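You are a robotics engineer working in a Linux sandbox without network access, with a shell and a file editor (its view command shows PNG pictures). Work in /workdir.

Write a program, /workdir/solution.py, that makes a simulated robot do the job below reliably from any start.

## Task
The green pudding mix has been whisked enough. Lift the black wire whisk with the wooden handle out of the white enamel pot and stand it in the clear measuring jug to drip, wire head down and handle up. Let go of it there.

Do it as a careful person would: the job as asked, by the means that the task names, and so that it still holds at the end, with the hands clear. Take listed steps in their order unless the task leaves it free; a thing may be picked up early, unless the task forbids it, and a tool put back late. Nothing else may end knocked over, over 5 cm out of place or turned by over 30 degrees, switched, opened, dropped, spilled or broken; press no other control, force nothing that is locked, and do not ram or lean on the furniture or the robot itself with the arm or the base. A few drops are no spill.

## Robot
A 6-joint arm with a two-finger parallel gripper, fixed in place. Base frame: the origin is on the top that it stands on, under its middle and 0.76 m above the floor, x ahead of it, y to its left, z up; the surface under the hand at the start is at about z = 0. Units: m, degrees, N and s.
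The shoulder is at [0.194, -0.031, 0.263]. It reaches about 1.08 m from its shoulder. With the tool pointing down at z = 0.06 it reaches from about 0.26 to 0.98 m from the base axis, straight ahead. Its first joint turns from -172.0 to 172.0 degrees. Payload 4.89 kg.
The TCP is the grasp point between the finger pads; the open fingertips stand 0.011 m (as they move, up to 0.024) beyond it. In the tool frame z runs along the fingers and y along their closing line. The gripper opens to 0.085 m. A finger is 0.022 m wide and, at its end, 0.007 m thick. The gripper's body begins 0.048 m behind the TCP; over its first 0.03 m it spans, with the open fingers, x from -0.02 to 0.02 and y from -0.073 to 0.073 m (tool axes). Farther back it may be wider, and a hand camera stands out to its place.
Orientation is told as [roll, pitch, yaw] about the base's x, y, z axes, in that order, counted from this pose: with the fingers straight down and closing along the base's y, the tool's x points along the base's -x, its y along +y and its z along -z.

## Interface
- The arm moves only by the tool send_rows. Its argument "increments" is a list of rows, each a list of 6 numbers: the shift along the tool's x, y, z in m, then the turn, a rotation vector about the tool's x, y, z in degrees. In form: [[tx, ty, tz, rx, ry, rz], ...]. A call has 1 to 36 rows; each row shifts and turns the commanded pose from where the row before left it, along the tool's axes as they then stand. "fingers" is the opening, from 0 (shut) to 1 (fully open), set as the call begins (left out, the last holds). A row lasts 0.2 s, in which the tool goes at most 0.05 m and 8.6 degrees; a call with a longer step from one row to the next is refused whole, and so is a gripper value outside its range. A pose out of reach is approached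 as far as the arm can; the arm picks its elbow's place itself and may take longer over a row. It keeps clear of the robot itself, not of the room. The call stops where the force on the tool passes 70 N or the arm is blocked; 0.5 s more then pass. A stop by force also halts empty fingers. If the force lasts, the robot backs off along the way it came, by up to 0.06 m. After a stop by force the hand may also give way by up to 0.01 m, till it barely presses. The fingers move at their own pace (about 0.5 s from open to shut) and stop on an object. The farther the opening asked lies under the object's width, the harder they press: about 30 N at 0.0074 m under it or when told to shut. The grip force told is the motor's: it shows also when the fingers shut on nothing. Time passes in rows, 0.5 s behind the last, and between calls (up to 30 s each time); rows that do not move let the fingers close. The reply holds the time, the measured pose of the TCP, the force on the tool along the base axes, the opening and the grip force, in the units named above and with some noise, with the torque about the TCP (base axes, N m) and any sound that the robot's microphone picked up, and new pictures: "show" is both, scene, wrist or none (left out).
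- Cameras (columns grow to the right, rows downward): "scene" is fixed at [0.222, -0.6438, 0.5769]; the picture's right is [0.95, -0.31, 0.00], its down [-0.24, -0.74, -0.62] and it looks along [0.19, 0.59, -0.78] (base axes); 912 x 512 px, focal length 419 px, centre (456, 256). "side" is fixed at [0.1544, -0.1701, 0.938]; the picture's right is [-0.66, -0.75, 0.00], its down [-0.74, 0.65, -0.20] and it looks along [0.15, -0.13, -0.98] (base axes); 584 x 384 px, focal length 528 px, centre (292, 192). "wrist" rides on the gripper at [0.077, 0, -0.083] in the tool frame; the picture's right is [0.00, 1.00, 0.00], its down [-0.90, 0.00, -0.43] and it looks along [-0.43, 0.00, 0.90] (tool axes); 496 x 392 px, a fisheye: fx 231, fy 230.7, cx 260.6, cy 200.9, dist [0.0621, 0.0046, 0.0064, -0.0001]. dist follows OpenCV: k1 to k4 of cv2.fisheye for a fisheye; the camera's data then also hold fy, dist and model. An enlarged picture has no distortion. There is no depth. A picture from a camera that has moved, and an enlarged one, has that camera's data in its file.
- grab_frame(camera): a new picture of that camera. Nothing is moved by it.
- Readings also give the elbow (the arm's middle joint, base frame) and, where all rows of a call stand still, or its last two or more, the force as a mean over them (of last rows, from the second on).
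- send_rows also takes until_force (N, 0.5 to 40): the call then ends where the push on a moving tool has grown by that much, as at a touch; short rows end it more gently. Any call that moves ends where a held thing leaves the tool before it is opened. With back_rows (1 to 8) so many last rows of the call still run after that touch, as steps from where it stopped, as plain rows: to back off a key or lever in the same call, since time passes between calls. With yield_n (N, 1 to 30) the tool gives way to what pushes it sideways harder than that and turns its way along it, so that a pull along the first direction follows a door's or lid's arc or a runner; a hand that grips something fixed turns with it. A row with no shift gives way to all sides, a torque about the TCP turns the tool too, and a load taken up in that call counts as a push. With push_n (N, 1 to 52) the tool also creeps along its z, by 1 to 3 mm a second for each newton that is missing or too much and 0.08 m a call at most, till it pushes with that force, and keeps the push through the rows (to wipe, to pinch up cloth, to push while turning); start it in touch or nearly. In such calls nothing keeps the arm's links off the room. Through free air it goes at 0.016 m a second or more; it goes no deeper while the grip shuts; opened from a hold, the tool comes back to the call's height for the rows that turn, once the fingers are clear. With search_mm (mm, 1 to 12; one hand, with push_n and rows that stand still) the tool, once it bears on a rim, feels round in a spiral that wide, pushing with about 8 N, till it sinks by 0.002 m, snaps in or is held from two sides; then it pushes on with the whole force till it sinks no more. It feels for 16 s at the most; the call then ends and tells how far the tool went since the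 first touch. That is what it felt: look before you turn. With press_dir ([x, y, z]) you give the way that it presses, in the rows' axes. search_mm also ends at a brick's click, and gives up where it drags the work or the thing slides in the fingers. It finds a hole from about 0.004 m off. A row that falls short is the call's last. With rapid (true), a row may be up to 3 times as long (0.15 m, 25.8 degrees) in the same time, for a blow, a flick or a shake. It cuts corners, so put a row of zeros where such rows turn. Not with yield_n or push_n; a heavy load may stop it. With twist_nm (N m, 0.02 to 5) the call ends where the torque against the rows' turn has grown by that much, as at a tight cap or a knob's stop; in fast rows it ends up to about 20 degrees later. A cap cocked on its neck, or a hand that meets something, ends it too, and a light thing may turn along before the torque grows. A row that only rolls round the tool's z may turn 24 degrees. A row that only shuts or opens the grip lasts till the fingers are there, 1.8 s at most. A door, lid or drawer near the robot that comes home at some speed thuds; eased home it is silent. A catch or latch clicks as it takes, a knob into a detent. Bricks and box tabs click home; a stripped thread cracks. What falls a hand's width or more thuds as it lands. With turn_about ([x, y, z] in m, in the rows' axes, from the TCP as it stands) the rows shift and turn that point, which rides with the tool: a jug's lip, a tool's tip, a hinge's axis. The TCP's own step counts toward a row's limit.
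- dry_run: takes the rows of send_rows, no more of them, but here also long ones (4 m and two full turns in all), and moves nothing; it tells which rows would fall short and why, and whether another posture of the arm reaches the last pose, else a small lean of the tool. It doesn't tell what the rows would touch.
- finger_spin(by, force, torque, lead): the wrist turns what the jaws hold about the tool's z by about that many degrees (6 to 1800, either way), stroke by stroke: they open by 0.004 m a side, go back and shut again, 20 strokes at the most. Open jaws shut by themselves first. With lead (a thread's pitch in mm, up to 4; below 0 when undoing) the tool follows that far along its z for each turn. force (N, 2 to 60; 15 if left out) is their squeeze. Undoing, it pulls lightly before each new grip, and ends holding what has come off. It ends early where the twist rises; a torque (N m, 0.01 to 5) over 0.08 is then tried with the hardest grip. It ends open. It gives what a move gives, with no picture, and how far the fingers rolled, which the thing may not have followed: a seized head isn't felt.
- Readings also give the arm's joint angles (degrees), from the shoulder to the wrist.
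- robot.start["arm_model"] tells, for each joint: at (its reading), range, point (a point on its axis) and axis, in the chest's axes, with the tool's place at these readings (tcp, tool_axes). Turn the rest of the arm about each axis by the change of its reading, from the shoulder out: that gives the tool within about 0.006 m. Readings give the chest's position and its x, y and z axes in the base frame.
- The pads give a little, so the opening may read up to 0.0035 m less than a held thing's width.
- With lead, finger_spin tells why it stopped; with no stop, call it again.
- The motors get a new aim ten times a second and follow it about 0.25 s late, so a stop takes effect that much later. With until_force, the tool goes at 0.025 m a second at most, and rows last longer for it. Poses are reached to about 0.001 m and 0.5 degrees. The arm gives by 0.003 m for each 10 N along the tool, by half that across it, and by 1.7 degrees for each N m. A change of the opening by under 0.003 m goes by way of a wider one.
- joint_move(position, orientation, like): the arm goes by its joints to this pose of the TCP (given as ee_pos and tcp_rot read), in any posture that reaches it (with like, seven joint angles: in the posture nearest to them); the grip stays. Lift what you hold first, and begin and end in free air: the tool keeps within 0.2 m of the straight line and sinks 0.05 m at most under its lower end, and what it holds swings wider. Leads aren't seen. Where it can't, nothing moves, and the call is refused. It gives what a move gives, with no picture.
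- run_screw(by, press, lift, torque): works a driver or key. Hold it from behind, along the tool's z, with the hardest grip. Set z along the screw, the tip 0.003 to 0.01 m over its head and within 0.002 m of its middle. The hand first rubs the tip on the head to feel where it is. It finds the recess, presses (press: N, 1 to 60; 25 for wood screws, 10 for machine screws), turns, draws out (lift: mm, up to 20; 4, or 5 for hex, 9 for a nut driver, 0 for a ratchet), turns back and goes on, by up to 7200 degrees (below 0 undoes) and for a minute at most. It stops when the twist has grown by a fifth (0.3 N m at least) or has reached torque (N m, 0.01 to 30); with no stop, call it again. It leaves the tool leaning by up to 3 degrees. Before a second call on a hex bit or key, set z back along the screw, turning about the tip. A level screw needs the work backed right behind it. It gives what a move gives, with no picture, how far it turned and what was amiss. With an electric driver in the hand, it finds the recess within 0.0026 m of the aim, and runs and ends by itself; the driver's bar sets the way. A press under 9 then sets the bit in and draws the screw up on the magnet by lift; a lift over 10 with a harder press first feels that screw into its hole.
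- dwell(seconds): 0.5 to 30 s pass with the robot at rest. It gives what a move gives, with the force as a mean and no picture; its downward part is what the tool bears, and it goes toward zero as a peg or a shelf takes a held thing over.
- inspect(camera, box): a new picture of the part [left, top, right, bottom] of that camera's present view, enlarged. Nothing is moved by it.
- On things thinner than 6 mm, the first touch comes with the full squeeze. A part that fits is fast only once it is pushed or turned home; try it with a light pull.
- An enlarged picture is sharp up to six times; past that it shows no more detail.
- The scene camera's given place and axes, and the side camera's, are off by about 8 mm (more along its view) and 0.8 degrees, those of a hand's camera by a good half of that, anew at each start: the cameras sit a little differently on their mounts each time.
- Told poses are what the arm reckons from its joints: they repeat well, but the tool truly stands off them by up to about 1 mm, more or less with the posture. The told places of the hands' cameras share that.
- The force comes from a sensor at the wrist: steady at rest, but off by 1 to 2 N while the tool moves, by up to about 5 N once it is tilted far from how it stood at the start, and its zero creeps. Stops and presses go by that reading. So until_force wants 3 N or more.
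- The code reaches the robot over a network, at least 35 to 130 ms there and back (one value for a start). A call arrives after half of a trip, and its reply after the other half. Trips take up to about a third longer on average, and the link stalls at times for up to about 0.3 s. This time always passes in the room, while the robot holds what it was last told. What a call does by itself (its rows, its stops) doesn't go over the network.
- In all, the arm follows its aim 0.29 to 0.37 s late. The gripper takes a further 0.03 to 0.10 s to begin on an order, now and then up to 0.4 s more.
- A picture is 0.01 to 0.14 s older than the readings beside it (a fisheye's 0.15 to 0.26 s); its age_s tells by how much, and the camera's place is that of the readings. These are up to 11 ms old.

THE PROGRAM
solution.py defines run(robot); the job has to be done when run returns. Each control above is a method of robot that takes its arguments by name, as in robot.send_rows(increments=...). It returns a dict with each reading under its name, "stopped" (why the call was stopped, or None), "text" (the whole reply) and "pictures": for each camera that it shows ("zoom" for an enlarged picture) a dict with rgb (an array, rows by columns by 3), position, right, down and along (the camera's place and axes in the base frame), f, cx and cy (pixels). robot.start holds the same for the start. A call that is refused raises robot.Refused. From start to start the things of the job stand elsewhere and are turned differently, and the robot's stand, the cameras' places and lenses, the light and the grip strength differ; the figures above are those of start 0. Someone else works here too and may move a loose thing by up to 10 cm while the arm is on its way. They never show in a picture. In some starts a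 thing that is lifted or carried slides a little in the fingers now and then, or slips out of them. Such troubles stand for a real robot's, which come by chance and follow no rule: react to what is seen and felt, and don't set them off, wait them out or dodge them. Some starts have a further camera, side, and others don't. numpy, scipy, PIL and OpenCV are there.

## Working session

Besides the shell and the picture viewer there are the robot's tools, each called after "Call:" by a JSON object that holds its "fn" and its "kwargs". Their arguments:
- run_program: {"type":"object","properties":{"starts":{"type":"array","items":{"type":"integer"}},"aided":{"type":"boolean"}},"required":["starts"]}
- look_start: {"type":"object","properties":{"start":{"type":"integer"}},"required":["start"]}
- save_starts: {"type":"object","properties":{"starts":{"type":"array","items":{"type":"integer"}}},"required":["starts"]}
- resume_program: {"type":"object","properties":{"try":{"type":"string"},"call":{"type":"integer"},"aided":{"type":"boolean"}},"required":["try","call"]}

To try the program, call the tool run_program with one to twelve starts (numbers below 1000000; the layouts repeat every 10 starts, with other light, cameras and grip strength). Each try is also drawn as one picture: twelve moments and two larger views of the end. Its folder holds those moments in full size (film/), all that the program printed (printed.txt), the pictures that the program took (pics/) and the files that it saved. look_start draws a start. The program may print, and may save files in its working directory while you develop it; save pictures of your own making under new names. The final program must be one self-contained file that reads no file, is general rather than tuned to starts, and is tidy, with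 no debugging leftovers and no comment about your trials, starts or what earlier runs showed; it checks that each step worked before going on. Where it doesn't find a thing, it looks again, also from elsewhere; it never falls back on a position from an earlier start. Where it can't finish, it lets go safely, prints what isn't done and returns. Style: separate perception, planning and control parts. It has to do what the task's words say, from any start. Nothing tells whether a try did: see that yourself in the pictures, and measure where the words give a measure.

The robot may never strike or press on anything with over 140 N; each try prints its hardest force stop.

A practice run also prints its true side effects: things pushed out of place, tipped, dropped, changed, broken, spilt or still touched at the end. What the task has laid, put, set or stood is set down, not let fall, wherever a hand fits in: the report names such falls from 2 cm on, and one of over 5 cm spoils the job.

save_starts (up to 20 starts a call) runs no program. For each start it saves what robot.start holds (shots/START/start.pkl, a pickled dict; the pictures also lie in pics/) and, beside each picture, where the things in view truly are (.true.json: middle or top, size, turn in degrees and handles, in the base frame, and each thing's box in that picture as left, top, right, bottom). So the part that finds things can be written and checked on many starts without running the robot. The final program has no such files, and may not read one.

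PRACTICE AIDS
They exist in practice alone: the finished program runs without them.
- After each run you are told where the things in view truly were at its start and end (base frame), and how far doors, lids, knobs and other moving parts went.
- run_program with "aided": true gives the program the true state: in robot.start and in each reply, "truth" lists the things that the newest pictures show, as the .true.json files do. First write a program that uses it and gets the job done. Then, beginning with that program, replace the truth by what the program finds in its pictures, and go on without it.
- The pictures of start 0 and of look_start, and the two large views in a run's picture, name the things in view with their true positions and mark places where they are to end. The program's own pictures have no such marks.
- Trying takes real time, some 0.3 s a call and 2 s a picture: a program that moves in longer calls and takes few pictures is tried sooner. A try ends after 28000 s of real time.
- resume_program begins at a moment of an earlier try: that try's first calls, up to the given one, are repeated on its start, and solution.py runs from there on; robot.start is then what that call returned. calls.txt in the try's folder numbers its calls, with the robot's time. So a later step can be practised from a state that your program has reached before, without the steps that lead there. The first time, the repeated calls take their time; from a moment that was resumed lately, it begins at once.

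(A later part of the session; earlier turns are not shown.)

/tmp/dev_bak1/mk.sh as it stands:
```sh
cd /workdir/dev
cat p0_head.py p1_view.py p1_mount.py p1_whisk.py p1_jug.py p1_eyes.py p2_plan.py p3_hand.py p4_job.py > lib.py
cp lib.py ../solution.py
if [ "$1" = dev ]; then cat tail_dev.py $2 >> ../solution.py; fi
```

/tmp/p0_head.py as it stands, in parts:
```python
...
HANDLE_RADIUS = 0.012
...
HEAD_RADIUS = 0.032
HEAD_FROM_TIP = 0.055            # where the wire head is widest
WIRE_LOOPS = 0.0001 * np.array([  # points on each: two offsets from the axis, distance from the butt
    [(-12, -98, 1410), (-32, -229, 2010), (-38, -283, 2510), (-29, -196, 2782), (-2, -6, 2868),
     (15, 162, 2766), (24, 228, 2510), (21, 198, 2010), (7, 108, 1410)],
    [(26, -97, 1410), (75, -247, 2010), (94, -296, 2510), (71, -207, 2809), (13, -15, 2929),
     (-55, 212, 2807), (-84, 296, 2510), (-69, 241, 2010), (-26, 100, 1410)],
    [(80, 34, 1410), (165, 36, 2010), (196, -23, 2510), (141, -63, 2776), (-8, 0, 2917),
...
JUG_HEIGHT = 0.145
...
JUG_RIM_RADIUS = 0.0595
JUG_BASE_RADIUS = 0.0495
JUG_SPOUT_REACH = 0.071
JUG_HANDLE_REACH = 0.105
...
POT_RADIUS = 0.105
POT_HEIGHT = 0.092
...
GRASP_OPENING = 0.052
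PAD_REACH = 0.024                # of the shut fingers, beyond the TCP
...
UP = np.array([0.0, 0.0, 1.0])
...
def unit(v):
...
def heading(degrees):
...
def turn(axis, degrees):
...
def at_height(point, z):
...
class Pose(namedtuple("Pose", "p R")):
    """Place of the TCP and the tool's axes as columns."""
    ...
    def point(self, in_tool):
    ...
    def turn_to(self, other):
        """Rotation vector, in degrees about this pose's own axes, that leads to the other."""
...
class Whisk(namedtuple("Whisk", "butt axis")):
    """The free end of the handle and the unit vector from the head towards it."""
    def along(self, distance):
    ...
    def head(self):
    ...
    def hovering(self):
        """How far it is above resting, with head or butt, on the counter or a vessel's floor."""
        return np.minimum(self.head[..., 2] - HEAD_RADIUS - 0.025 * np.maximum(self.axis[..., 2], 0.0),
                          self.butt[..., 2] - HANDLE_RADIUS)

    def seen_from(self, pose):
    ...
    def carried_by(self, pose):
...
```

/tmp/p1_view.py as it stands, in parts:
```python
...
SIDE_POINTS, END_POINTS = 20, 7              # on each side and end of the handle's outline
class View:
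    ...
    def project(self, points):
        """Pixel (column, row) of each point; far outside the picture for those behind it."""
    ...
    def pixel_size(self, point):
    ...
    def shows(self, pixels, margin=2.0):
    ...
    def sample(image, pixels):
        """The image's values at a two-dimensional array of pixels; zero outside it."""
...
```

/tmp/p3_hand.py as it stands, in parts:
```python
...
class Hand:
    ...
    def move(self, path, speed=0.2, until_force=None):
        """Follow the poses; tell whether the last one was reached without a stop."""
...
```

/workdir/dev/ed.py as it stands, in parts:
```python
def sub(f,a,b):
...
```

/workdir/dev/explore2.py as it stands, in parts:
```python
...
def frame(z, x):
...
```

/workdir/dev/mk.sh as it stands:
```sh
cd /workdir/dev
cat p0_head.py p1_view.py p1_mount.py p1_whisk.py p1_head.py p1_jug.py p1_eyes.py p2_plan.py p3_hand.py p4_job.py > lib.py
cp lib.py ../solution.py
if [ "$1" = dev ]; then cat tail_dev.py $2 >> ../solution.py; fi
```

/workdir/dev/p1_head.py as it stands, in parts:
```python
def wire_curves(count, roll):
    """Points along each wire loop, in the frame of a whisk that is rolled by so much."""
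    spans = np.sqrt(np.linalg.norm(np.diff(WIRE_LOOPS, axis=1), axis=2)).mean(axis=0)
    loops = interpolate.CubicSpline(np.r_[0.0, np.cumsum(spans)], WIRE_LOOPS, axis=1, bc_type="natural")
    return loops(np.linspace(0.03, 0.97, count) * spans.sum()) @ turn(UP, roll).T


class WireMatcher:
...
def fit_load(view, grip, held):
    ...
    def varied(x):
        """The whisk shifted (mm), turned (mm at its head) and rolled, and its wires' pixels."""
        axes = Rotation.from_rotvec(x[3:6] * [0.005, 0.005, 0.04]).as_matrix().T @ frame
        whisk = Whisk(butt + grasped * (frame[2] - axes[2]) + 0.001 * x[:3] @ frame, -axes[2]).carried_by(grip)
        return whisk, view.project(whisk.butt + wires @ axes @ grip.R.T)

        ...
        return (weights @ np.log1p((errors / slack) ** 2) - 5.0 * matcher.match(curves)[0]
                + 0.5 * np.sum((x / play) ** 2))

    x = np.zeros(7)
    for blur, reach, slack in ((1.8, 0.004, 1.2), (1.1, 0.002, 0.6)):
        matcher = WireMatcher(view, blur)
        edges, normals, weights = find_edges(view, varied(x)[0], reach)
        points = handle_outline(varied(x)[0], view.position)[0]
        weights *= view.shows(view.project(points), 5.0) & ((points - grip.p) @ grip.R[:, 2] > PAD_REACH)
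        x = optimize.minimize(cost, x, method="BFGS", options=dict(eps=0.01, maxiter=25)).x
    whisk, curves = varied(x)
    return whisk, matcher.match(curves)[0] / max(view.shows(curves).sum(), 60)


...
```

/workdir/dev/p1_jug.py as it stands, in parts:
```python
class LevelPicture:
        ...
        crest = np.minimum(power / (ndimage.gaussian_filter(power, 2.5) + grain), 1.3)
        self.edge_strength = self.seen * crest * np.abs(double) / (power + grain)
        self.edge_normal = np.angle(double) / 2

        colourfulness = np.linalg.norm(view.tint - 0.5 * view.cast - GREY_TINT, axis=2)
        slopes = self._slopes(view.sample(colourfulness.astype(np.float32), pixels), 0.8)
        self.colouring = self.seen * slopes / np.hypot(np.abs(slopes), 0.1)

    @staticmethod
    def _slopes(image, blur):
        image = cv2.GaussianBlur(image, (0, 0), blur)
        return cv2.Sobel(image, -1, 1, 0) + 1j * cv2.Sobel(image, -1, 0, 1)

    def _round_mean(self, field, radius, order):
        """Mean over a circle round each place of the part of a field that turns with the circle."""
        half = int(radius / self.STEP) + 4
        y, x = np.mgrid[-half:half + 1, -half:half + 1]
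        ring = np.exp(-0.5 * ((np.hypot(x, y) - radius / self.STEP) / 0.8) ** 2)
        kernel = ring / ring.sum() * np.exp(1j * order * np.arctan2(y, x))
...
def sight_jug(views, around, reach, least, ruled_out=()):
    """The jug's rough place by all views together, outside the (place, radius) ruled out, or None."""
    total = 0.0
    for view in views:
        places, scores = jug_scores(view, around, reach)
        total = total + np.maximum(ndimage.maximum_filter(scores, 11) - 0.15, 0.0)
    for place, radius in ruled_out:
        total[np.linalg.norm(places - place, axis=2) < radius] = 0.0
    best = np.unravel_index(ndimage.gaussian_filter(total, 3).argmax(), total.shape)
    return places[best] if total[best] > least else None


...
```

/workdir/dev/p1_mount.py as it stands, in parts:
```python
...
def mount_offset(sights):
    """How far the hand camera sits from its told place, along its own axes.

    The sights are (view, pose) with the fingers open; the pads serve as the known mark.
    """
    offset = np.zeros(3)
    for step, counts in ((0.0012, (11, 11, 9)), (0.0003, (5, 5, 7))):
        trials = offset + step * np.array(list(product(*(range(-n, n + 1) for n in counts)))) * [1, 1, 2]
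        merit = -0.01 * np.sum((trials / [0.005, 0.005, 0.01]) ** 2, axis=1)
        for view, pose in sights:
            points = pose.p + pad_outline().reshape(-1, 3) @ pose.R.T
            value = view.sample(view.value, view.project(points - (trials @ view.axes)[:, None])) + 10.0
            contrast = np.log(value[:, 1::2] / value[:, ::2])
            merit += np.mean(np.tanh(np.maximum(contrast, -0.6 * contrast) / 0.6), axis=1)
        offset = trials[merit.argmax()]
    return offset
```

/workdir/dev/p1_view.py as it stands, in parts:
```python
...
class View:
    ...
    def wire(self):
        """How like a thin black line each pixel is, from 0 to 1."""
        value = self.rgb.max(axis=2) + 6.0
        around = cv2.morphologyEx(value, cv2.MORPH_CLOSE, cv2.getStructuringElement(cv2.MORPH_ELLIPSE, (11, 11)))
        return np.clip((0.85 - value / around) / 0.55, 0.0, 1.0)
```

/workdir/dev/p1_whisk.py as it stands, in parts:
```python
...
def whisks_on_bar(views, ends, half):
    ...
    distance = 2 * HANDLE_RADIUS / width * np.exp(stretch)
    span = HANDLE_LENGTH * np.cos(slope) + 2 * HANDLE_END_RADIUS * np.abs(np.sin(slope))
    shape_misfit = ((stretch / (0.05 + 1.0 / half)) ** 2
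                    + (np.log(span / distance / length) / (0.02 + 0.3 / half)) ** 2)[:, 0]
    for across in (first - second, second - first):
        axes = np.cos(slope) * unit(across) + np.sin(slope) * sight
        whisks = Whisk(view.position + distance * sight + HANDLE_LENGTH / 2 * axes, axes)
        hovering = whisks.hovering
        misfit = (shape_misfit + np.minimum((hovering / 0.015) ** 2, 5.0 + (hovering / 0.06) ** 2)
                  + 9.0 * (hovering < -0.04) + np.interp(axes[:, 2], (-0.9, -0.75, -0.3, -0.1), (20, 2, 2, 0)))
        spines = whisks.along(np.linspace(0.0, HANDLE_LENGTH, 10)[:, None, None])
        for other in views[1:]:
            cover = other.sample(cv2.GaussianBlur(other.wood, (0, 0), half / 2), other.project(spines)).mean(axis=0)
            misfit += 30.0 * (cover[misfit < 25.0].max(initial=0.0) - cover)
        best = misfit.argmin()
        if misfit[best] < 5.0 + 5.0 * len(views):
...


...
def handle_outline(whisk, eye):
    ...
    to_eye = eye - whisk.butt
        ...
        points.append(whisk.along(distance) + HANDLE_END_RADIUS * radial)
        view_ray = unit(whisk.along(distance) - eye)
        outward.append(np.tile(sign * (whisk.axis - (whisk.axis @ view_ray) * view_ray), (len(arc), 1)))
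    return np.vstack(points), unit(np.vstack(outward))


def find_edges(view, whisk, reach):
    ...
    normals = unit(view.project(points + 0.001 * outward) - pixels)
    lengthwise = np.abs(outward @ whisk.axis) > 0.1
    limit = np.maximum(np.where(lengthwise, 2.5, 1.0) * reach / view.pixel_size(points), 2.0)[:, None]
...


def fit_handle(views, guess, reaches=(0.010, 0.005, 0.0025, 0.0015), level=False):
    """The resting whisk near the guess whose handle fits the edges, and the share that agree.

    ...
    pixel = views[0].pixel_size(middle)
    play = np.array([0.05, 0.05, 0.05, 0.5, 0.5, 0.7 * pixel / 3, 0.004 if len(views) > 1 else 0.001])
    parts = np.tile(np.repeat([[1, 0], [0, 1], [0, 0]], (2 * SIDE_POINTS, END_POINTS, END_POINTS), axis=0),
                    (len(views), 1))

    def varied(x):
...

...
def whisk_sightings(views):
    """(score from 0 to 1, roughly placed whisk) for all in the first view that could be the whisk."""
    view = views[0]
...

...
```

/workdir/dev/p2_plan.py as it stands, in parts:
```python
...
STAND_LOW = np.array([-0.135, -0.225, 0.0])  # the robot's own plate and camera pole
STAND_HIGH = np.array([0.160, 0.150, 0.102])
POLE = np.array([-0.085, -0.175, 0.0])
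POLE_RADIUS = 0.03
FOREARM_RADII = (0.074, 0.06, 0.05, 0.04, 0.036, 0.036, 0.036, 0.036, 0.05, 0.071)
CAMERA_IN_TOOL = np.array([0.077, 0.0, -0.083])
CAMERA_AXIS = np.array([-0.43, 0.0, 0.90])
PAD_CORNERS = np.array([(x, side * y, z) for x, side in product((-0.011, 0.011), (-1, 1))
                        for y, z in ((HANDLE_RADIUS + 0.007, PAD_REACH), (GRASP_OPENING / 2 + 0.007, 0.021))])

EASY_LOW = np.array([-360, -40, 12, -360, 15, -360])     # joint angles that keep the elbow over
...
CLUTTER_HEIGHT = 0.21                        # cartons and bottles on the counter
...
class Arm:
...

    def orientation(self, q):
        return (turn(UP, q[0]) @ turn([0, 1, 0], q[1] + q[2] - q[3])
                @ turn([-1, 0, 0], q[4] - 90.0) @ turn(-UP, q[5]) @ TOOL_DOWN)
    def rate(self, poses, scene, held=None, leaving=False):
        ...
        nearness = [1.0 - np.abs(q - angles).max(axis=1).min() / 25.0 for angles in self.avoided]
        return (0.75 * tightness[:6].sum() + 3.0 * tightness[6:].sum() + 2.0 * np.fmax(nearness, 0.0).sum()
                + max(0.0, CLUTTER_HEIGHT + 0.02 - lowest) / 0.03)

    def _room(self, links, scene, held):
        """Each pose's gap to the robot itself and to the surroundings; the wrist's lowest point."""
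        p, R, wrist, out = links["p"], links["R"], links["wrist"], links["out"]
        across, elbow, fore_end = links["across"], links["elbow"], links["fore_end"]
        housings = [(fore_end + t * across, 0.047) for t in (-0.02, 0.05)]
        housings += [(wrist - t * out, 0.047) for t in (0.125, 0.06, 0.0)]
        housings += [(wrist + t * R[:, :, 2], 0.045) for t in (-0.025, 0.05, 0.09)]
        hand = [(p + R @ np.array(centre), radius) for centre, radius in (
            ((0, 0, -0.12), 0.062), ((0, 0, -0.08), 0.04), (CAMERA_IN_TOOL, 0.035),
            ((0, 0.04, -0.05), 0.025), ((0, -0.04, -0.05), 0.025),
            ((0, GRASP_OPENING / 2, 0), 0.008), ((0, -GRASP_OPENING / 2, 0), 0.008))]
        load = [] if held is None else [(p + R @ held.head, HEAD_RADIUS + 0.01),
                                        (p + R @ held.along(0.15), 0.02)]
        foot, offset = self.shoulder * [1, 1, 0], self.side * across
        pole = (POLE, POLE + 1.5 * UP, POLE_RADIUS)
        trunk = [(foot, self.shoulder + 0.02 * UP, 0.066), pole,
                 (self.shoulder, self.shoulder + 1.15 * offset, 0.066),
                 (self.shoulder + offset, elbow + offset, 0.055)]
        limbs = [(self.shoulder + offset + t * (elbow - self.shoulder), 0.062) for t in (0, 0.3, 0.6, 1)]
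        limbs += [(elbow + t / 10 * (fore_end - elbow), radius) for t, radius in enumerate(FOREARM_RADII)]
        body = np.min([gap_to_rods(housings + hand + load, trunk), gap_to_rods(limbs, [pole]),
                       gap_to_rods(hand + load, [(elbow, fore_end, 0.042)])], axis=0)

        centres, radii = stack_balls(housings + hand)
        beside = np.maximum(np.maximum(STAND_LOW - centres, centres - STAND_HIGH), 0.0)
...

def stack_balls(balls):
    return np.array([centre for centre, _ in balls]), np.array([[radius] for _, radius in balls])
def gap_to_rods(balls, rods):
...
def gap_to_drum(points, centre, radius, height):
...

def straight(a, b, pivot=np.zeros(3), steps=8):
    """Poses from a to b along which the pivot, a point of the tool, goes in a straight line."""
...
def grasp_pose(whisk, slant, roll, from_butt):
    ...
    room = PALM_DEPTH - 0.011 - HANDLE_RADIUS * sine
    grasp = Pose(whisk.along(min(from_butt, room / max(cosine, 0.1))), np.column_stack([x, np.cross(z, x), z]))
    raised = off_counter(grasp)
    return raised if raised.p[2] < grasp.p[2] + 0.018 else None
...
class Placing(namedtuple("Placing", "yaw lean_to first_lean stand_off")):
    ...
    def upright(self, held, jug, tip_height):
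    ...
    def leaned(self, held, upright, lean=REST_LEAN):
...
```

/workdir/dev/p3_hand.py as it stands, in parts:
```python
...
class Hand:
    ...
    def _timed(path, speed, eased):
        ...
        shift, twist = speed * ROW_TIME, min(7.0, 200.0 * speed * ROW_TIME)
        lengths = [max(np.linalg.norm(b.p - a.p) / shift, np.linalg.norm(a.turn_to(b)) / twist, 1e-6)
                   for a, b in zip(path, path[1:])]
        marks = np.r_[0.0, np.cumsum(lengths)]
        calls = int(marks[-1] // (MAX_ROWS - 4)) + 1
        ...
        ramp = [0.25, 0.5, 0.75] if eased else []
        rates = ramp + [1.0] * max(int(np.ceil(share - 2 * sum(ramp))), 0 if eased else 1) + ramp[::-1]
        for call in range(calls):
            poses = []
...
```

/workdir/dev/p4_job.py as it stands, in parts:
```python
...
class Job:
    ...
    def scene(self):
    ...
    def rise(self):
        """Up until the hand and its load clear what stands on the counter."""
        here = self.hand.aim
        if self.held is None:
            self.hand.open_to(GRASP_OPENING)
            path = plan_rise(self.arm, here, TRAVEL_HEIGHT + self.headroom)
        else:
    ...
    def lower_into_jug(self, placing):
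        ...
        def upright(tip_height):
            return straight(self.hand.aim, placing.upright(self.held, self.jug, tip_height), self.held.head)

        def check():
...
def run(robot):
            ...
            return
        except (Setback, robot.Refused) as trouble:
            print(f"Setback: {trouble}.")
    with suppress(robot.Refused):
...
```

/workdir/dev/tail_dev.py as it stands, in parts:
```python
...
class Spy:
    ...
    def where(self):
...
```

```bash
cd /workdir/dev; python3 - <<'EOF'
from ed import *
sub('p0_head.py', '''WIRE_LOOPS = 0.0001 * np.array([  # points on each: two offsets from the axis, distance from the butt
''', '''WIRE_LOOPS = 0.0001 * np.array([  # points on each loop: two offsets across, distance from the butt
''')
sub('p0_head.py', '''        return np.minimum(self.head[..., 2] - HEAD_RADIUS - 0.025 * np.maximum(self.axis[..., 2], 0.0),
                          self.butt[..., 2] - HANDLE_RADIUS)
''', '''        head_depth = HEAD_RADIUS + 0.025 * np.maximum(self.axis[..., 2], 0.0)
        return np.minimum(self.head[..., 2] - head_depth, self.butt[..., 2] - HANDLE_RADIUS)
''')
sub('p1_head.py', '''    spans = np.sqrt(np.linalg.norm(np.diff(WIRE_LOOPS, axis=1), axis=2)).mean(axis=0)
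    loops = interpolate.CubicSpline(np.r_[0.0, np.cumsum(spans)], WIRE_LOOPS, axis=1, bc_type="natural")
    return loops(np.linspace(0.03, 0.97, count) * spans.sum()) @ turn(UP, roll).T
''', '''    spans = np.sqrt(np.linalg.norm(np.diff(WIRE_LOOPS, axis=1), axis=2)).mean(axis=0)
    knots = np.r_[0.0, np.cumsum(spans)]
    loops = interpolate.CubicSpline(knots, WIRE_LOOPS, axis=1, bc_type="natural")
    return loops(np.linspace(0.03, 0.97, count) * knots[-1]) @ turn(UP, roll).T
''')
sub('p1_head.py', '''        whisk = Whisk(butt + grasped * (frame[2] - axes[2]) + 0.001 * x[:3] @ frame, -axes[2]).carried_by(grip)
''', '''        shift = grasped * (frame[2] - axes[2]) + 0.001 * x[:3] @ frame
        whisk = Whisk(butt + shift, -axes[2]).carried_by(grip)
''')
sub('p1_head.py', '''        weights *= view.shows(view.project(points), 5.0) & ((points - grip.p) @ grip.R[:, 2] > PAD_REACH)
''', '''        beyond_pads = (points - grip.p) @ grip.R[:, 2] > PAD_REACH
        weights *= view.shows(view.project(points), 5.0) & beyond_pads
''')
sub('p1_jug.py', '''"""The jug's rough place by all views together, outside the (place, radius) ruled out, or None."""''',
    '''"""The jug's rough place by all views together, outside each (place, radius) ruled out."""''')
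sub('p1_mount.py', '''        trials = offset + step * np.array(list(product(*(range(-n, n + 1) for n in counts)))) * [1, 1, 2]
''', '''        grid = np.array(list(product(*(range(-n, n + 1) for n in counts))))
        trials = offset + step * grid * [1, 1, 2]
''')
sub('p1_mount.py', '''            value = view.sample(view.value, view.project(points - (trials @ view.axes)[:, None])) + 10.0
''', '''            pixels = view.project(points - (trials @ view.axes)[:, None])
            value = view.sample(view.value, pixels) + 10.0
''')
sub('p1_view.py', '''        around = cv2.morphologyEx(value, cv2.MORPH_CLOSE, cv2.getStructuringElement(cv2.MORPH_ELLIPSE, (11, 11)))
        return np.clip((0.85 - value / around) / 0.55, 0.0, 1.0)

''', '''        disc = cv2.getStructuringElement(cv2.MORPH_ELLIPSE, (11, 11))
        around = cv2.morphologyEx(value, cv2.MORPH_CLOSE, disc)
        return np.clip((0.85 - value / around) / 0.55, 0.0, 1.0)
''')
sub('p1_whisk.py', '''        misfit = (shape_misfit + np.minimum((hovering / 0.015) ** 2, 5.0 + (hovering / 0.06) ** 2)
                  + 9.0 * (hovering < -0.04) + np.interp(axes[:, 2], (-0.9, -0.75, -0.3, -0.1), (20, 2, 2, 0)))
''', '''        unsupported = np.minimum((hovering / 0.015) ** 2, 5.0 + (hovering / 0.06) ** 2)
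        head_up = np.interp(axes[:, 2], (-0.9, -0.75, -0.3, -0.1), (20, 2, 2, 0))
        misfit = shape_misfit + unsupported + 9.0 * (hovering < -0.04) + head_up
''')
sub('p1_whisk.py', '''            cover = other.sample(cv2.GaussianBlur(other.wood, (0, 0), half / 2), other.project(spines)).mean(axis=0)
''', '''            wood = cv2.GaussianBlur(other.wood, (0, 0), half / 2)
            cover = other.sample(wood, other.project(spines)).mean(axis=0)
''')
sub('p1_whisk.py', '''        view_ray = unit(whisk.along(distance) - eye)
        outward.append(np.tile(sign * (whisk.axis - (whisk.axis @ view_ray) * view_ray), (len(arc), 1)))
''', '''        ray = unit(whisk.along(distance) - eye)
        outward.append(np.tile(sign * (whisk.axis - (whisk.axis @ ray) * ray), (len(arc), 1)))
''')
between('p1_whisk.py', '''    lengthwise = np.abs(outward''', '''def fit_handle''', '''    reaches = reach * np.where(np.abs(outward @ whisk.axis) > 0.1, 2.5, 1.0)
    limit = np.maximum(reaches / view.pixel_size(points), 2.0)[:, None]
    pixel = np.median(view.pixel_size(points))
    sheen = int(2 * max(3.0, 0.002 / pixel))
    count = 2 * (int(limit.max()) + sheen)
    steps = np.arange(-count, count + 1) / 2.0
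    lines = pixels[:, None] + steps[:, None] * normals[:, None]

    light = ndimage.gaussian_filter1d(view.sample(view.rgb ** 1.6, lines), 1.4, axis=1, order=1)
    change = np.linalg.norm(light, axis=2)
    contrast = change / (view.sample(view.value, lines) + 25.0) ** 1.6
    matt = cv2.morphologyEx(view.wood, cv2.MORPH_CLOSE, np.ones((int(0.010 / pixel) | 1,) * 2))
    wood = ndimage.uniform_filter1d(view.sample(matt, lines), sheen - 1, axis=1)
    inside, outside = np.roll(wood, sheen, axis=1), np.roll(wood, -sheen, axis=1)
    ending = 2.0 * np.clip(inside - 0.97 * outside, 0.0, 0.5)
    is_peak = change >= ndimage.maximum_filter1d(change, 3, axis=1)
    usable = is_peak & (np.abs(steps) <= limit) & view.shows(lines, margin=5.0)
    merit = usable * ending * contrast / (contrast + 0.02) * (1.0 - 0.3 * np.abs(steps) / limit)

    rows = np.arange(len(points))
    best = np.clip((merit * np.sqrt(contrast)).argmax(axis=1), 1, len(steps) - 2)
    before, at, after = (change[rows, best + shift] for shift in (-1, 0, 1))
    between = np.clip(0.25 * (after - before) / (2 * at - before - after + 1e-6), -0.5, 0.5)
    return pixels + (steps[best] + between)[:, None] * normals, normals, merit[rows, best]


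''')
sub('p1_whisk.py', '''    play = np.array([0.05, 0.05, 0.05, 0.5, 0.5, 0.7 * pixel / 3, 0.004 if len(views) > 1 else 0.001])
    parts = np.tile(np.repeat([[1, 0], [0, 1], [0, 0]], (2 * SIDE_POINTS, END_POINTS, END_POINTS), axis=0),
                    (len(views), 1))
''', '''    butt_play = 0.004 if len(views) > 1 else 0.001
    play = np.array([0.05, 0.05, 0.05, 0.5, 0.5, 0.7 * pixel / 3, butt_play])
    parts = np.repeat([[1, 0], [0, 1], [0, 0]], (2 * SIDE_POINTS, END_POINTS, END_POINTS), axis=0)
    parts = np.tile(parts, (len(views), 1))
''')
sub('p1_whisk.py', '''"""(score from 0 to 1, roughly placed whisk) for all in the first view that could be the whisk."""''',
    '''"""(score from 0 to 1, roughly placed whisk) for each likely bar in the first view."""''')
sub('p2_plan.py', '''PAD_CORNERS = np.array([(x, side * y, z) for x, side in product((-0.011, 0.011), (-1, 1))
                        for y, z in ((HANDLE_RADIUS + 0.007, PAD_REACH), (GRASP_OPENING / 2 + 0.007, 0.021))])
''', '''PAD_CORNERS = np.array([(x, side * (y + 0.007), z) for x, side in product((-0.011, 0.011), (-1, 1))
                        for y, z in ((HANDLE_RADIUS, PAD_REACH), (GRASP_OPENING / 2, 0.021))])
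''')
sub('p2_plan.py', '''FOREARM_RADII = (0.074, 0.06, 0.05, 0.04, 0.036, 0.036, 0.036, 0.036, 0.05, 0.071)
''', '''FOREARM_RADII = (0.074, 0.06, 0.05, 0.04, 0.036, 0.036, 0.036, 0.036, 0.05, 0.071)  # at each tenth
''')
sub('p2_plan.py', '''        return (0.75 * tightness[:6].sum() + 3.0 * tightness[6:].sum() + 2.0 * np.fmax(nearness, 0.0).sum()
                + max(0.0, CLUTTER_HEIGHT + 0.02 - lowest) / 0.03)
''', '''        return (0.75 * tightness[:6].sum() + 3.0 * tightness[6:].sum()
                + 2.0 * np.fmax(nearness, 0.0).sum()
                + max(0.0, CLUTTER_HEIGHT + 0.02 - lowest) / 0.03)
''')
between('p2_plan.py', '''    def _room(self''', '''def stack_balls''', '''    def _room(self, links, scene, held):
        """Each pose's gap to the robot itself and to the surroundings; the wrist's lowest point."""
        p, R, wrist, out = links["p"], links["R"], links["wrist"], links["out"]
        across, elbow, fore_end = links["across"], links["elbow"], links["fore_end"]
        housings = [(fore_end + t * across, 0.047) for t in (-0.02, 0.05)]
        housings += [(wrist - t * out, 0.047) for t in (0.125, 0.06, 0.0)]
        housings += [(wrist + t * R[:, :, 2], 0.045) for t in (-0.025, 0.05, 0.09)]
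        hand = [(p + R @ np.array(centre), radius) for centre, radius in HAND_BALLS]
        load = [] if held is None else [(p + R @ held.head, HEAD_RADIUS + 0.01),
                                        (p + R @ held.along(0.15), 0.02)]
        shoulder, offset = self.shoulder, self.side * across
        limbs = [(shoulder + offset + t * (elbow - shoulder), 0.062) for t in (0.0, 0.3, 0.6, 1.0)]
        limbs += [(elbow + i / 10 * (fore_end - elbow), r) for i, r in enumerate(FOREARM_RADII)]
        pole = (POLE, POLE + 1.5 * UP, POLE_RADIUS)
        trunk = [(at_height(shoulder, 0.0), shoulder + 0.02 * UP, 0.066), pole,
                 (shoulder, shoulder + 1.15 * offset, 0.066),
                 (shoulder + offset, elbow + offset, 0.055)]
        body = np.min([gap_to_rods(housings + hand + load, trunk), gap_to_rods(limbs, [pole]),
                       gap_to_rods(hand + load, [(elbow, fore_end, 0.042)])], axis=0)
        lowest = min(centre[:, 2].min() - radius for centre, radius in housings[:5])
        return body, gap_to_scene(housings + hand, scene), lowest


''')
sub('p2_plan.py', '''def straight(a, b''', '''def gap_to_scene(balls, scene):
    """The gap to the counter, the robot's plate, the pot and the jug."""
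    centres, radii = stack_balls(balls)
    beside = np.maximum(np.maximum(STAND_LOW - centres, centres - STAND_HIGH), 0.0)
    gaps = [centres[..., 2], np.linalg.norm(beside, axis=-1)]
    if scene.pot is not None:
        gaps.append(gap_to_drum(centres, scene.pot, POT_RADIUS, POT_HEIGHT))
    if scene.jug is not None:
        foot, spout = scene.jug.centre, heading(scene.jug.spout)
        wall = np.interp(centres[..., 2], (0.0, JUG_HEIGHT), (JUG_BASE_RADIUS, JUG_RIM_RADIUS))
        for ahead, radius in ((0.0, wall), (JUG_SPOUT_REACH - 0.025, 0.025),
                              (0.025 - JUG_HANDLE_REACH, 0.025)):
            gaps.append(gap_to_drum(centres, foot + ahead * spout, radius, JUG_HEIGHT))
    return (np.min(gaps, axis=0) - radii).min(axis=0)


def straight(a, b''')
sub('p2_plan.py', '''PAD_CORNERS = ''', '''HAND_BALLS = (((0, 0, -0.12), 0.062), ((0, 0, -0.08), 0.04), (CAMERA_IN_TOOL, 0.035),
              ((0, 0.04, -0.05), 0.025), ((0, -0.04, -0.05), 0.025),
              ((0, GRASP_OPENING / 2, 0), 0.008), ((0, -GRASP_OPENING / 2, 0), 0.008))
PAD_CORNERS = ''')
sub('p2_plan.py', '''    grasp = Pose(whisk.along(min(from_butt, room / max(cosine, 0.1))), np.column_stack([x, np.cross(z, x), z]))
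''', '''    place = whisk.along(min(from_butt, room / max(cosine, 0.1)))
    grasp = Pose(place, np.column_stack([x, np.cross(z, x), z]))
''')
sub('p2_plan.py', '''    def orientation(self, q):
''', '''    @staticmethod
    def orientation(q):
''')
sub('p3_hand.py', '''        lengths = [max(np.linalg.norm(b.p - a.p) / shift, np.linalg.norm(a.turn_to(b)) / twist, 1e-6)
                   for a, b in zip(path, path[1:])]
''', '''        lengths = [max(np.linalg.norm(b.p - a.p) / shift, np.linalg.norm(a.turn_to(b)) / twist,
                       1e-6) for a, b in zip(path, path[1:])]
''')
sub('p3_hand.py', '''        rates = ramp + [1.0] * max(int(np.ceil(share - 2 * sum(ramp))), 0 if eased else 1) + ramp[::-1]
''', '''        full_rows = max(int(np.ceil(share - 2 * sum(ramp))), 0 if eased else 1)
        rates = ramp + [1.0] * full_rows + ramp[::-1]
''')
sub('p4_job.py', '''            return straight(self.hand.aim, placing.upright(self.held, self.jug, tip_height), self.held.head)
''', '''            goal = placing.upright(self.held, self.jug, tip_height)
            return straight(self.hand.aim, goal, self.held.head)
''')
sub('p4_job.py', '''        here = self.hand.aim
        self.hand.move(straight(here, placing.leaned(self.held, here), self.held.head), 0.025, until_force=4.0)
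''', '''        here = self.hand.aim
        path = straight(here, placing.leaned(self.held, here), self.held.head)
        self.hand.move(path, 0.025, until_force=4.0)
''')
sub('p4_job.py', '''        except (Setback, robot.Refused) as trouble:
''', '''        except (Setback, robot.Refused, ValueError) as trouble:
''')
EOF
sh mk.sh; awk 'length>100 {print FILENAME":"FNR": "length": "$0}' p*.py; python3 t_st7.py | head -5; python3 t_pole2.py 021 | cut -c60-120 | head -4; python3 t_plan2.py 0 0.0
```

```text
s/015_start0 ('62.4', array([-2.6, -0. , -1.9]), 'hov -1', '0.83', ['0.75', '0.76'], '0.006')
s/015_start1 ('63.3', array([ 0.5, -0.5,  0. ]), 'hov 0', '0.96', ['0.87', '0.86'], '0.004')
s/015_start2 ('63.9', array([-2.9, -1.9,  1.8]), 'hov 0', '0.95', ['0.89', '0.89'], '0.004')
s/015_start3 ('63.2', array([-3.1, -2.3, -2.7]), 'hov -8', '0.77', ['0.81', '0.81'], '0.005')
s/015_start4 ('62.2', array([ 1. ,  1. , -2.2]), 'hov -1', '0.88', ['0.76', '0.74'], '0.007')
] body 0.024 sur 0.218 fe [ 0.1  -0.14  0.55] rate 2.4 (row 1
] body 0.037 sur 0.000 fe [ 0.09 -0.16  0.33] rate 3.8 (row 1
   40.] body -0.007 sur 0.345 fe [-0.12 -0.51  0.62] rate inf
 -103.] body -0.006 sur 0.376 fe [-0.13 -0.47  0.62] rate inf
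```

```bash
cd /workdir/dev; sh mk.sh dev x_drop.py; echo ok
```

```text
ok
```

Call:
{"fn": "run_program", "kwargs": {"starts": [415,902,917,924,938,949,953,966,971,930], "aided": true}}

```text
start 415: the program ran to its end; ended at 118 s after 86 calls; force stops 0; side effects: whisk was dropped, not set down; picture: runs/024_start415/film.png
truly, at the start (base frame, m): whisk middle [0.234, -0.695, 0.083], turned 113.0 degrees; jug top [0.129, -0.337, 0.004], turned -130.0 degrees; measuring jug middle [0.12, -0.348, 0.073], turned -130.0 degrees; spoon middle [0.433, -0.638, 0.009], turned 138.0 degrees
truly, at the end (base frame, m): whisk middle [0.21, -0.629, 0.097], turned 113.0 degrees; jug top [0.129, -0.337, 0.004], turned -130.0 degrees; enamel pot middle [0.279, -0.752, 0.046], turned 139.0 degrees; lid middle [0.011, -0.859, 0.087], turned 147.0 degrees; agar box flap middle [0.138, -0.937, 0.075], turned to -0.0 degrees (shut 0.0, open 150.0); spoon middle [0.433, -0.639, 0.009], turned 137.0 degrees
truly, parts that move: agar box flap turns from 0 (shut) to 150 (open) degrees: -0 at the start, -0 to -0 on the way, -0 at the end; agar box flap turns from 0 (shut) to 150 (open) degrees: -0 at the start, -0 to -0 on the way, -0 at the end; agar box flap turns from 0 (shut) to 150 (open) degrees: 110 at the start, 110 to 110 on the way, 110 at the end
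Setback: the whisk is not in the fingers.
Setback: the grip did not suit the jug, so the whisk is back in the pot.
Setback: the whisk is not to be seen.
Setback: the whisk is not to be seen.
Setback: the whisk is not to be seen.
Setback: the whisk is not to be seen.
Setback: the whisk is not to be seen.
Not done: the whisk has not been stood in the jug.

start 902: the program ran to its end; ended at 141 s after 81 calls; force stops 0; side effects: none; picture: runs/024_start902/film.png
truly, at the start (base frame, m): whisk middle [0.517, 0.261, 0.083], turned -157.0 degrees; jug top [0.265, 0.301, 0.004], turned -135.0 degrees; measuring jug middle [0.255, 0.29, 0.073], turned -135.0 degrees; spoon middle [0.46, 0.46, 0.009], turned -132.0 degrees; enamel pot middle [0.572, 0.311, 0.046], turned -135.0 degrees
truly, at the end (base frame, m): whisk middle [0.264, 0.262, 0.133], turned -94.0 degrees; jug top [0.265, 0.3, 0.004], turned -135.0 degrees; measuring jug middle [0.255, 0.29, 0.073], turned -135.0 degrees; enamel pot middle [0.572, 0.311, 0.046], turned -135.0 degrees
Setback: the whisk is not in the fingers.
Done: the whisk stands in the jug, head down, and the hand is clear.

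start 917: the program ran to its end; ended at 200 s after 116 calls; force stops 0; side effects: none; picture: runs/024_start917/film.png
truly, at the start (base frame, m): whisk middle [0.219, -0.559, 0.083], turned 113.0 degrees; jug top [0.141, -0.285, 0.004], turned -131.0 degrees; enamel pot middle [0.268, -0.615, 0.046], turned 135.0 degrees; orange pudding cup middle [-0.12, -0.694, 0.023], turned 152.0 degrees; yellow pudding cup middle [-0.051, -0.758, 0.023], turned 135.0 degrees; measuring jug middle [0.131, -0.296, 0.073], turned -131.0 degrees; lid middle [0.011, -0.859, 0.087], turned 147.0 degrees; red pudding cup middle [-0.184, -0.625, 0.023], turned 169.0 degrees; pandan essence bottle middle [0.011, -0.859, 0.045], turned 147.0 degrees; white pudding cup middle [-0.202, -0.748, 0.023], turned -157.0 degrees; blue pudding cup middle [-0.139, -0.817, 0.023], turned -174.0 degrees
truly, at the end (base frame, m): whisk middle [0.105, -0.27, 0.134], turned 152.0 degrees; jug top [0.141, -0.285, 0.004], turned -131.0 degrees; measuring jug middle [0.131, -0.296, 0.073], turned -131.0 degrees
truly, parts that move: agar box flap turns from 0 (shut) to 150 (open) degrees: -0 at the start, -0 to -0 on the way, -0 at the end
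Setback: the whisk is not in the fingers.
Setback: the grip did not suit the jug, so the whisk is back in the pot.
Done: the whisk stands in the jug, head down, and the hand is clear.

start 924: the program ran to its end; ended at 155 s after 93 calls; force stops 0; side effects: none; picture: runs/024_start924/film.png
truly, at the start (base frame, m): whisk middle [0.199, -0.579, 0.083], turned 113.0 degrees; jug top [0.079, -0.286, 0.004], turned -8.0 degrees; white pudding cup middle [-0.202, -0.748, 0.023], turned -157.0 degrees; lid middle [-0.364, -0.583, 0.201], turned 135.0 degrees; blue pudding cup middle [-0.139, -0.817, 0.023], turned -174.0 degrees; orange pudding cup middle [-0.12, -0.694, 0.023], turned 152.0 degrees; agar box flap middle [-0.068, -0.931, 0.092], turned to 110.0 degrees (shut 0.0, open 150.0); lid middle [0.011, -0.859, 0.087], turned 147.0 degrees; yellow pudding cup middle [-0.051, -0.758, 0.023], turned 135.0 degrees; purple pudding cup middle [-0.272, -0.684, 0.023], turned -140.0 degrees; red pudding cup middle [-0.184, -0.625, 0.023], turned 169.0 degrees; long life milk carton middle [-0.364, -0.583, 0.102], turned 135.0 degrees; empty agar box middle [-0.053, -0.916, 0.038], turned 135.0 degrees; pandan essence bottle middle [0.011, -0.859, 0.045], turned 147.0 degrees; lid middle [0.011, -0.979, 0.064], turned 135.0 degrees; salt jar middle [0.011, -0.979, 0.034], turned 135.0 degrees
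truly, at the end (base frame, m): whisk middle [0.07, -0.246, 0.145], turned 105.0 degrees; jug top [0.08, -0.285, 0.004], turned -6.0 degrees; measuring jug middle [0.094, -0.287, 0.073], turned -6.0 degrees
truly, parts that move: agar box flap turns from 0 (shut) to 150 (open) degrees: 110 at the start, 110 to 110 on the way, 110 at the end; agar box flap turns from 0 (shut) to 150 (open) degrees: 110 at the start, 110 to 110 on the way, 110 at the end; agar box flap turns from 0 (shut) to 150 (open) degrees: -0 at the start, -0 to -0 on the way, -0 at the end; kitchen scale tare button slides from 0 (shut) to 2 (open) mm: -0 at the start, -0 to -0 on the way, -0 at the end
Setback: the whisk is not in the fingers.
Done: the whisk stands in the jug, head down, and the hand is clear.

start 938: the program ran to its end; ended at 254 s after 163 calls; force stops 2, the hardest at 70 N; side effects: whisk was dropped, not set down; picture: runs/024_start938/film.png
truly, at the start (base frame, m): whisk middle [0.499, 0.279, 0.083], turned -157.0 degrees; jug top [0.296, 0.133, 0.004], turned -126.0 degrees; spoon middle [0.442, 0.477, 0.009], turned -132.0 degrees; enamel pot middle [0.554, 0.328, 0.046], turned -135.0 degrees; measuring jug middle [0.287, 0.121, 0.073], turned -126.0 degrees
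truly, at the end (base frame, m): whisk middle [0.258, 0.04, 0.024], turned -156.0 degrees; jug top [0.287, 0.146, 0.004], turned -125.0 degrees; measuring jug middle [0.278, 0.134, 0.073], turned -125.0 degrees; kitchen scale middle [0.145, -0.195, 0.009], turned -135.0 degrees; dial middle [0.435, -0.322, 0.048], turned to 0.0 degrees (shut 0.0, open 355.0); kitchen timer middle [0.435, -0.322, 0.017], turned -135.0 degrees
truly, parts that move: dial turns from 0 (shut) to 355 (open) degrees: 0 at the start, 0 to 0 on the way, 0 at the end
Setback: the whisk is not in the fingers.
Setback: the whisk is not in the fingers.
Setback: the whisk is not in the fingers.
Setback: the whisk is not in the fingers.
Setback: the whisk is not in the fingers.
Setback: the hand was stopped on its way.
Setback: the hand was stopped on its way.
Not done: the whisk has not been stood in the jug.

start 949: the program ran to its end; ended at 78 s after 51 calls; force stops 0; side effects: none; picture: runs/024_start949/film.png
truly, at the start (base frame, m): whisk middle [0.15, 0.383, 0.083], turned -22.0 degrees; jug top [0.52, 0.192, 0.004], turned -119.0 degrees; measuring jug middle [0.513, 0.179, 0.073], turned -119.0 degrees; enamel pot middle [0.076, 0.387, 0.046], turned 0.0 degrees; red pudding cup middle [0.388, 0.572, 0.023], turned 34.0 degrees; orange pudding cup middle [0.294, 0.576, 0.023], turned 17.0 degrees; yellow pudding cup middle [0.2, 0.572, 0.023], turned 0.0 degrees; spoon middle [0.05, 0.202, 0.009], turned 3.0 degrees; lid middle [0.545, 0.67, 0.201], turned 0.0 degrees; lid middle [0.745, 0.455, 0.194], turned -25.0 degrees; dial middle [0.62, 0.535, 0.048], turned to 0.0 degrees (shut 0.0, open 355.0); lid middle [0.085, 0.6, 0.087], turned 12.0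 degrees
truly, at the end (base frame, m): whisk middle [0.529, 0.154, 0.133], turned -78.0 degrees; jug top [0.52, 0.192, 0.004], turned -119.0 degrees; measuring jug middle [0.513, 0.179, 0.073], turned -119.0 degrees; lid middle [0.745, 0.455, 0.194], turned -25.0 degrees
truly, parts that move: dial turns from 0 (shut) to 355 (open) degrees: 0 at the start, 0 to 0 on the way, 0 at the end; agar box flap turns from 0 (shut) to 150 (open) degrees: 110 at the start, 110 to 110 on the way, 110 at the end; agar box flap turns from 0 (shut) to 150 (open) degrees: -0 at the start, -0 to -0 on the way, -0 at the end; kitchen scale tare button slides from 0 (shut) to 2 (open) mm: -0 at the start, -0 to -0 on the way, -0 at the end; agar box flap turns from 0 (shut) to 150 (open) degrees: -0 at the start, -0 to -0 on the way, -0 at the end
Setback: the whisk is not in the fingers.
Done: the whisk stands in the jug, head down, and the hand is clear.

start 953: the program ran to its end; ended at 196 s after 115 calls; force stops 0; side effects: pudding cup3 was pushed out of place; picture: runs/024_start953/film.png
truly, at the start (base frame, m): whisk middle [0.448, 0.013, 0.083], turned -67.0 degrees; jug top [0.577, -0.215, 0.004], turned -131.0 degrees; measuring jug middle [0.567, -0.226, 0.073], turned -131.0 degrees; spoon middle [0.25, -0.044, 0.009], turned -42.0 degrees; enamel pot middle [0.399, 0.068, 0.046], turned -45.0 degrees; kitchen scale middle [0.69, -0.35, 0.009], turned -45.0 degrees; lid middle [0.849, -0.205, 0.194], turned -70.0 degrees; kitchen scale tare button middle [0.668, -0.449, 0.019], slid to -0.0 (shut 0.0, open 0.002)
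truly, at the end (base frame, m): whisk middle [0.582, -0.254, 0.133], turned -89.0 degrees; jug top [0.577, -0.214, 0.004], turned -131.0 degrees; measuring jug middle [0.568, -0.225, 0.073], turned -131.0 degrees; lid middle [0.849, -0.205, 0.194], turned -70.0 degrees
truly, parts that move: kitchen scale tare button slides from 0 (shut) to 2 (open) mm: -0 at the start, -0 to -0 on the way, -0 at the end; dial turns from 0 (shut) to 355 (open) degrees: 0 at the start, 0 to 0 on the way, 0 at the end
Setback: the whisk is not in the fingers.
Setback: the grip did not suit the jug, so the whisk is back in the pot.
Done: the whisk stands in the jug, head down, and the hand is clear.

start 966: the program ran to its end; ended at 216 s after 127 calls; force stops 0; side effects: none; picture: runs/024_start966/film.png
truly, at the start (base frame, m): whisk middle [0.672, 0.211, 0.083], turned -157.0 degrees; jug top [0.43, 0.007, 0.004], turned 145.0 degrees; measuring jug middle [0.418, 0.015, 0.073], turned 145.0 degrees; lid middle [0.583, -0.364, 0.201], turned -135.0 degrees; dial middle [0.435, -0.322, 0.048], turned to 0.0 degrees (shut 0.0, open 355.0); red pudding cup middle [0.625, -0.184, 0.023], turned -101.0 degrees; lid middle [0.29, -0.353, 0.194], turned -160.0 degrees; kitchen timer middle [0.435, -0.322, 0.017], turned -135.0 degrees; long life milk carton middle [0.583, -0.364, 0.102], turned -135.0 degrees; orange pudding cup middle [0.694, -0.12, 0.023], turned -118.0 degrees; coconut milk bottle middle [0.29, -0.353, 0.099], turned -160.0 degrees; purple pudding cup middle [0.685, -0.271, 0.023], turned -50.0 degrees; white pudding cup middle [0.748, -0.202, 0.023], turned -67.0 degrees; yellow pudding cup middle [0.758, -0.051, 0.023], turned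 -135.0 degrees; kitchen scale middle [0.145, -0.194, 0.009], turned -135.0 degrees; blue pudding cup middle [0.817, -0.138, 0.023], turned -84.0 degrees
truly, at the end (base frame, m): whisk middle [0.398, -0.015, 0.141], turned -147.0 degrees; jug top [0.431, 0.007, 0.004], turned 145.0 degrees; measuring jug middle [0.419, 0.016, 0.073], turned 145.0 degrees
truly, parts that move: dial turns from 0 (shut) to 355 (open) degrees: 0 at the start, 0 to 0 on the way, 0 at the end; agar box flap turns from 0 (shut) to 150 (open) degrees: -0 at the start, -0 to -0 on the way, -0 at the end; agar box flap turns from 0 (shut) to 150 (open) degrees: -0 at the start, -0 to -0 on the way, -0 at the end; agar box flap turns from 0 (shut) to 150 (open) degrees: 110 at the start, 110 to 110 on the way, 110 at the end
Setback: the whisk is not in the fingers.
Setback: the grip did not suit the jug, so the whisk is back in the pot.
Done: the whisk stands in the jug, head down, and the hand is clear.

start 971: the program ran to its end; ended at 92 s after 54 calls; force stops 0; side effects: none; picture: runs/024_start971/film.png
truly, at the start (base frame, m): whisk middle [0.532, 0.246, 0.083], turned -157.0 degrees; jug top [0.281, 0.285, 0.004], turned -135.0 degrees; measuring jug middle [0.27, 0.275, 0.073], turned -135.0 degrees; spoon middle [0.475, 0.444, 0.009], turned -132.0 degrees; enamel pot middle [0.588, 0.295, 0.046], turned -135.0 degrees
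truly, at the end (base frame, m): whisk middle [0.245, 0.302, 0.133], turned 161.0 degrees; jug top [0.28, 0.285, 0.004], turned -135.0 degrees; measuring jug middle [0.27, 0.275, 0.073], turned -135.0 degrees
Setback: the whisk is not in the fingers.
Done: the whisk stands in the jug, head down, and the hand is clear.

start 930: the program ran to its end; ended at 204 s after 119 calls; force stops 0; side effects: none; picture: runs/024_start930/film.png
truly, at the start (base frame, m): whisk middle [0.326, -0.075, 0.083], turned -112.0 degrees; jug top [0.242, -0.437, 0.004], turned -94.0 degrees; yellow pudding cup middle [0.572, -0.2, 0.023], turned -90.0 degrees; orange pudding cup middle [0.576, -0.294, 0.023], turned -73.0 degrees; measuring jug middle [0.241, -0.452, 0.073], turned -94.0 degrees; lid middle [0.6, -0.085, 0.087], turned -78.0 degrees; red pudding cup middle [0.572, -0.388, 0.023], turned -56.0 degrees; enamel pot middle [0.33, -0.001, 0.046], turned -90.0 degrees; pandan essence bottle middle [0.6, -0.085, 0.045], turned -78.0 degrees; blue pudding cup middle [0.676, -0.22, 0.023], turned -39.0 degrees; white pudding cup middle [0.672, -0.314, 0.023], turned -22.0 degrees; agar box flap middle [0.706, -0.09, 0.092], turned to 110.0 degrees (shut 0.0, open 150.0); purple pudding cup middle [0.676, -0.408, 0.023], turned -5.0 degrees; agar box flap middle [0.565, 0.06, 0.075], turned to -0.0 degrees (shut 0.0, open 150.0); empty agar box middle [0.685, -0.09, 0.038], turned -90.0 degrees; box of agar powder middle [0.568, 0.06, 0.038], turned -90.0 degrees
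truly, at the end (base frame, m): whisk middle [0.211, -0.455, 0.14], turned -150.0 degrees; jug top [0.245, -0.437, 0.004], turned -97.0 degrees; measuring jug middle [0.243, -0.452, 0.073], turned -97.0 degrees
truly, parts that move: agar box flap turns from 0 (shut) to 150 (open) degrees: 110 at the start, 110 to 110 on the way, 110 at the end; agar box flap turns from 0 (shut) to 150 (open) degrees: -0 at the start, -0 to -0 on the way, -0 at the end; agar box flap turns from 0 (shut) to 150 (open) degrees: -0 at the start, -0 to -0 on the way, -0 at the end; kitchen scale tare button slides from 0 (shut) to 2 (open) mm: -0 at the start, -0 to -0 on the way, -0 at the end; dial turns from 0 (shut) to 355 (open) degrees: 0 at the start, 0 to 0 on the way, 0 at the end
Setback: the whisk is not in the fingers.
Setback: the grip did not suit the jug, so the whisk is back in the pot.
Done: the whisk stands in the jug, head down, and the hand is clear.
```

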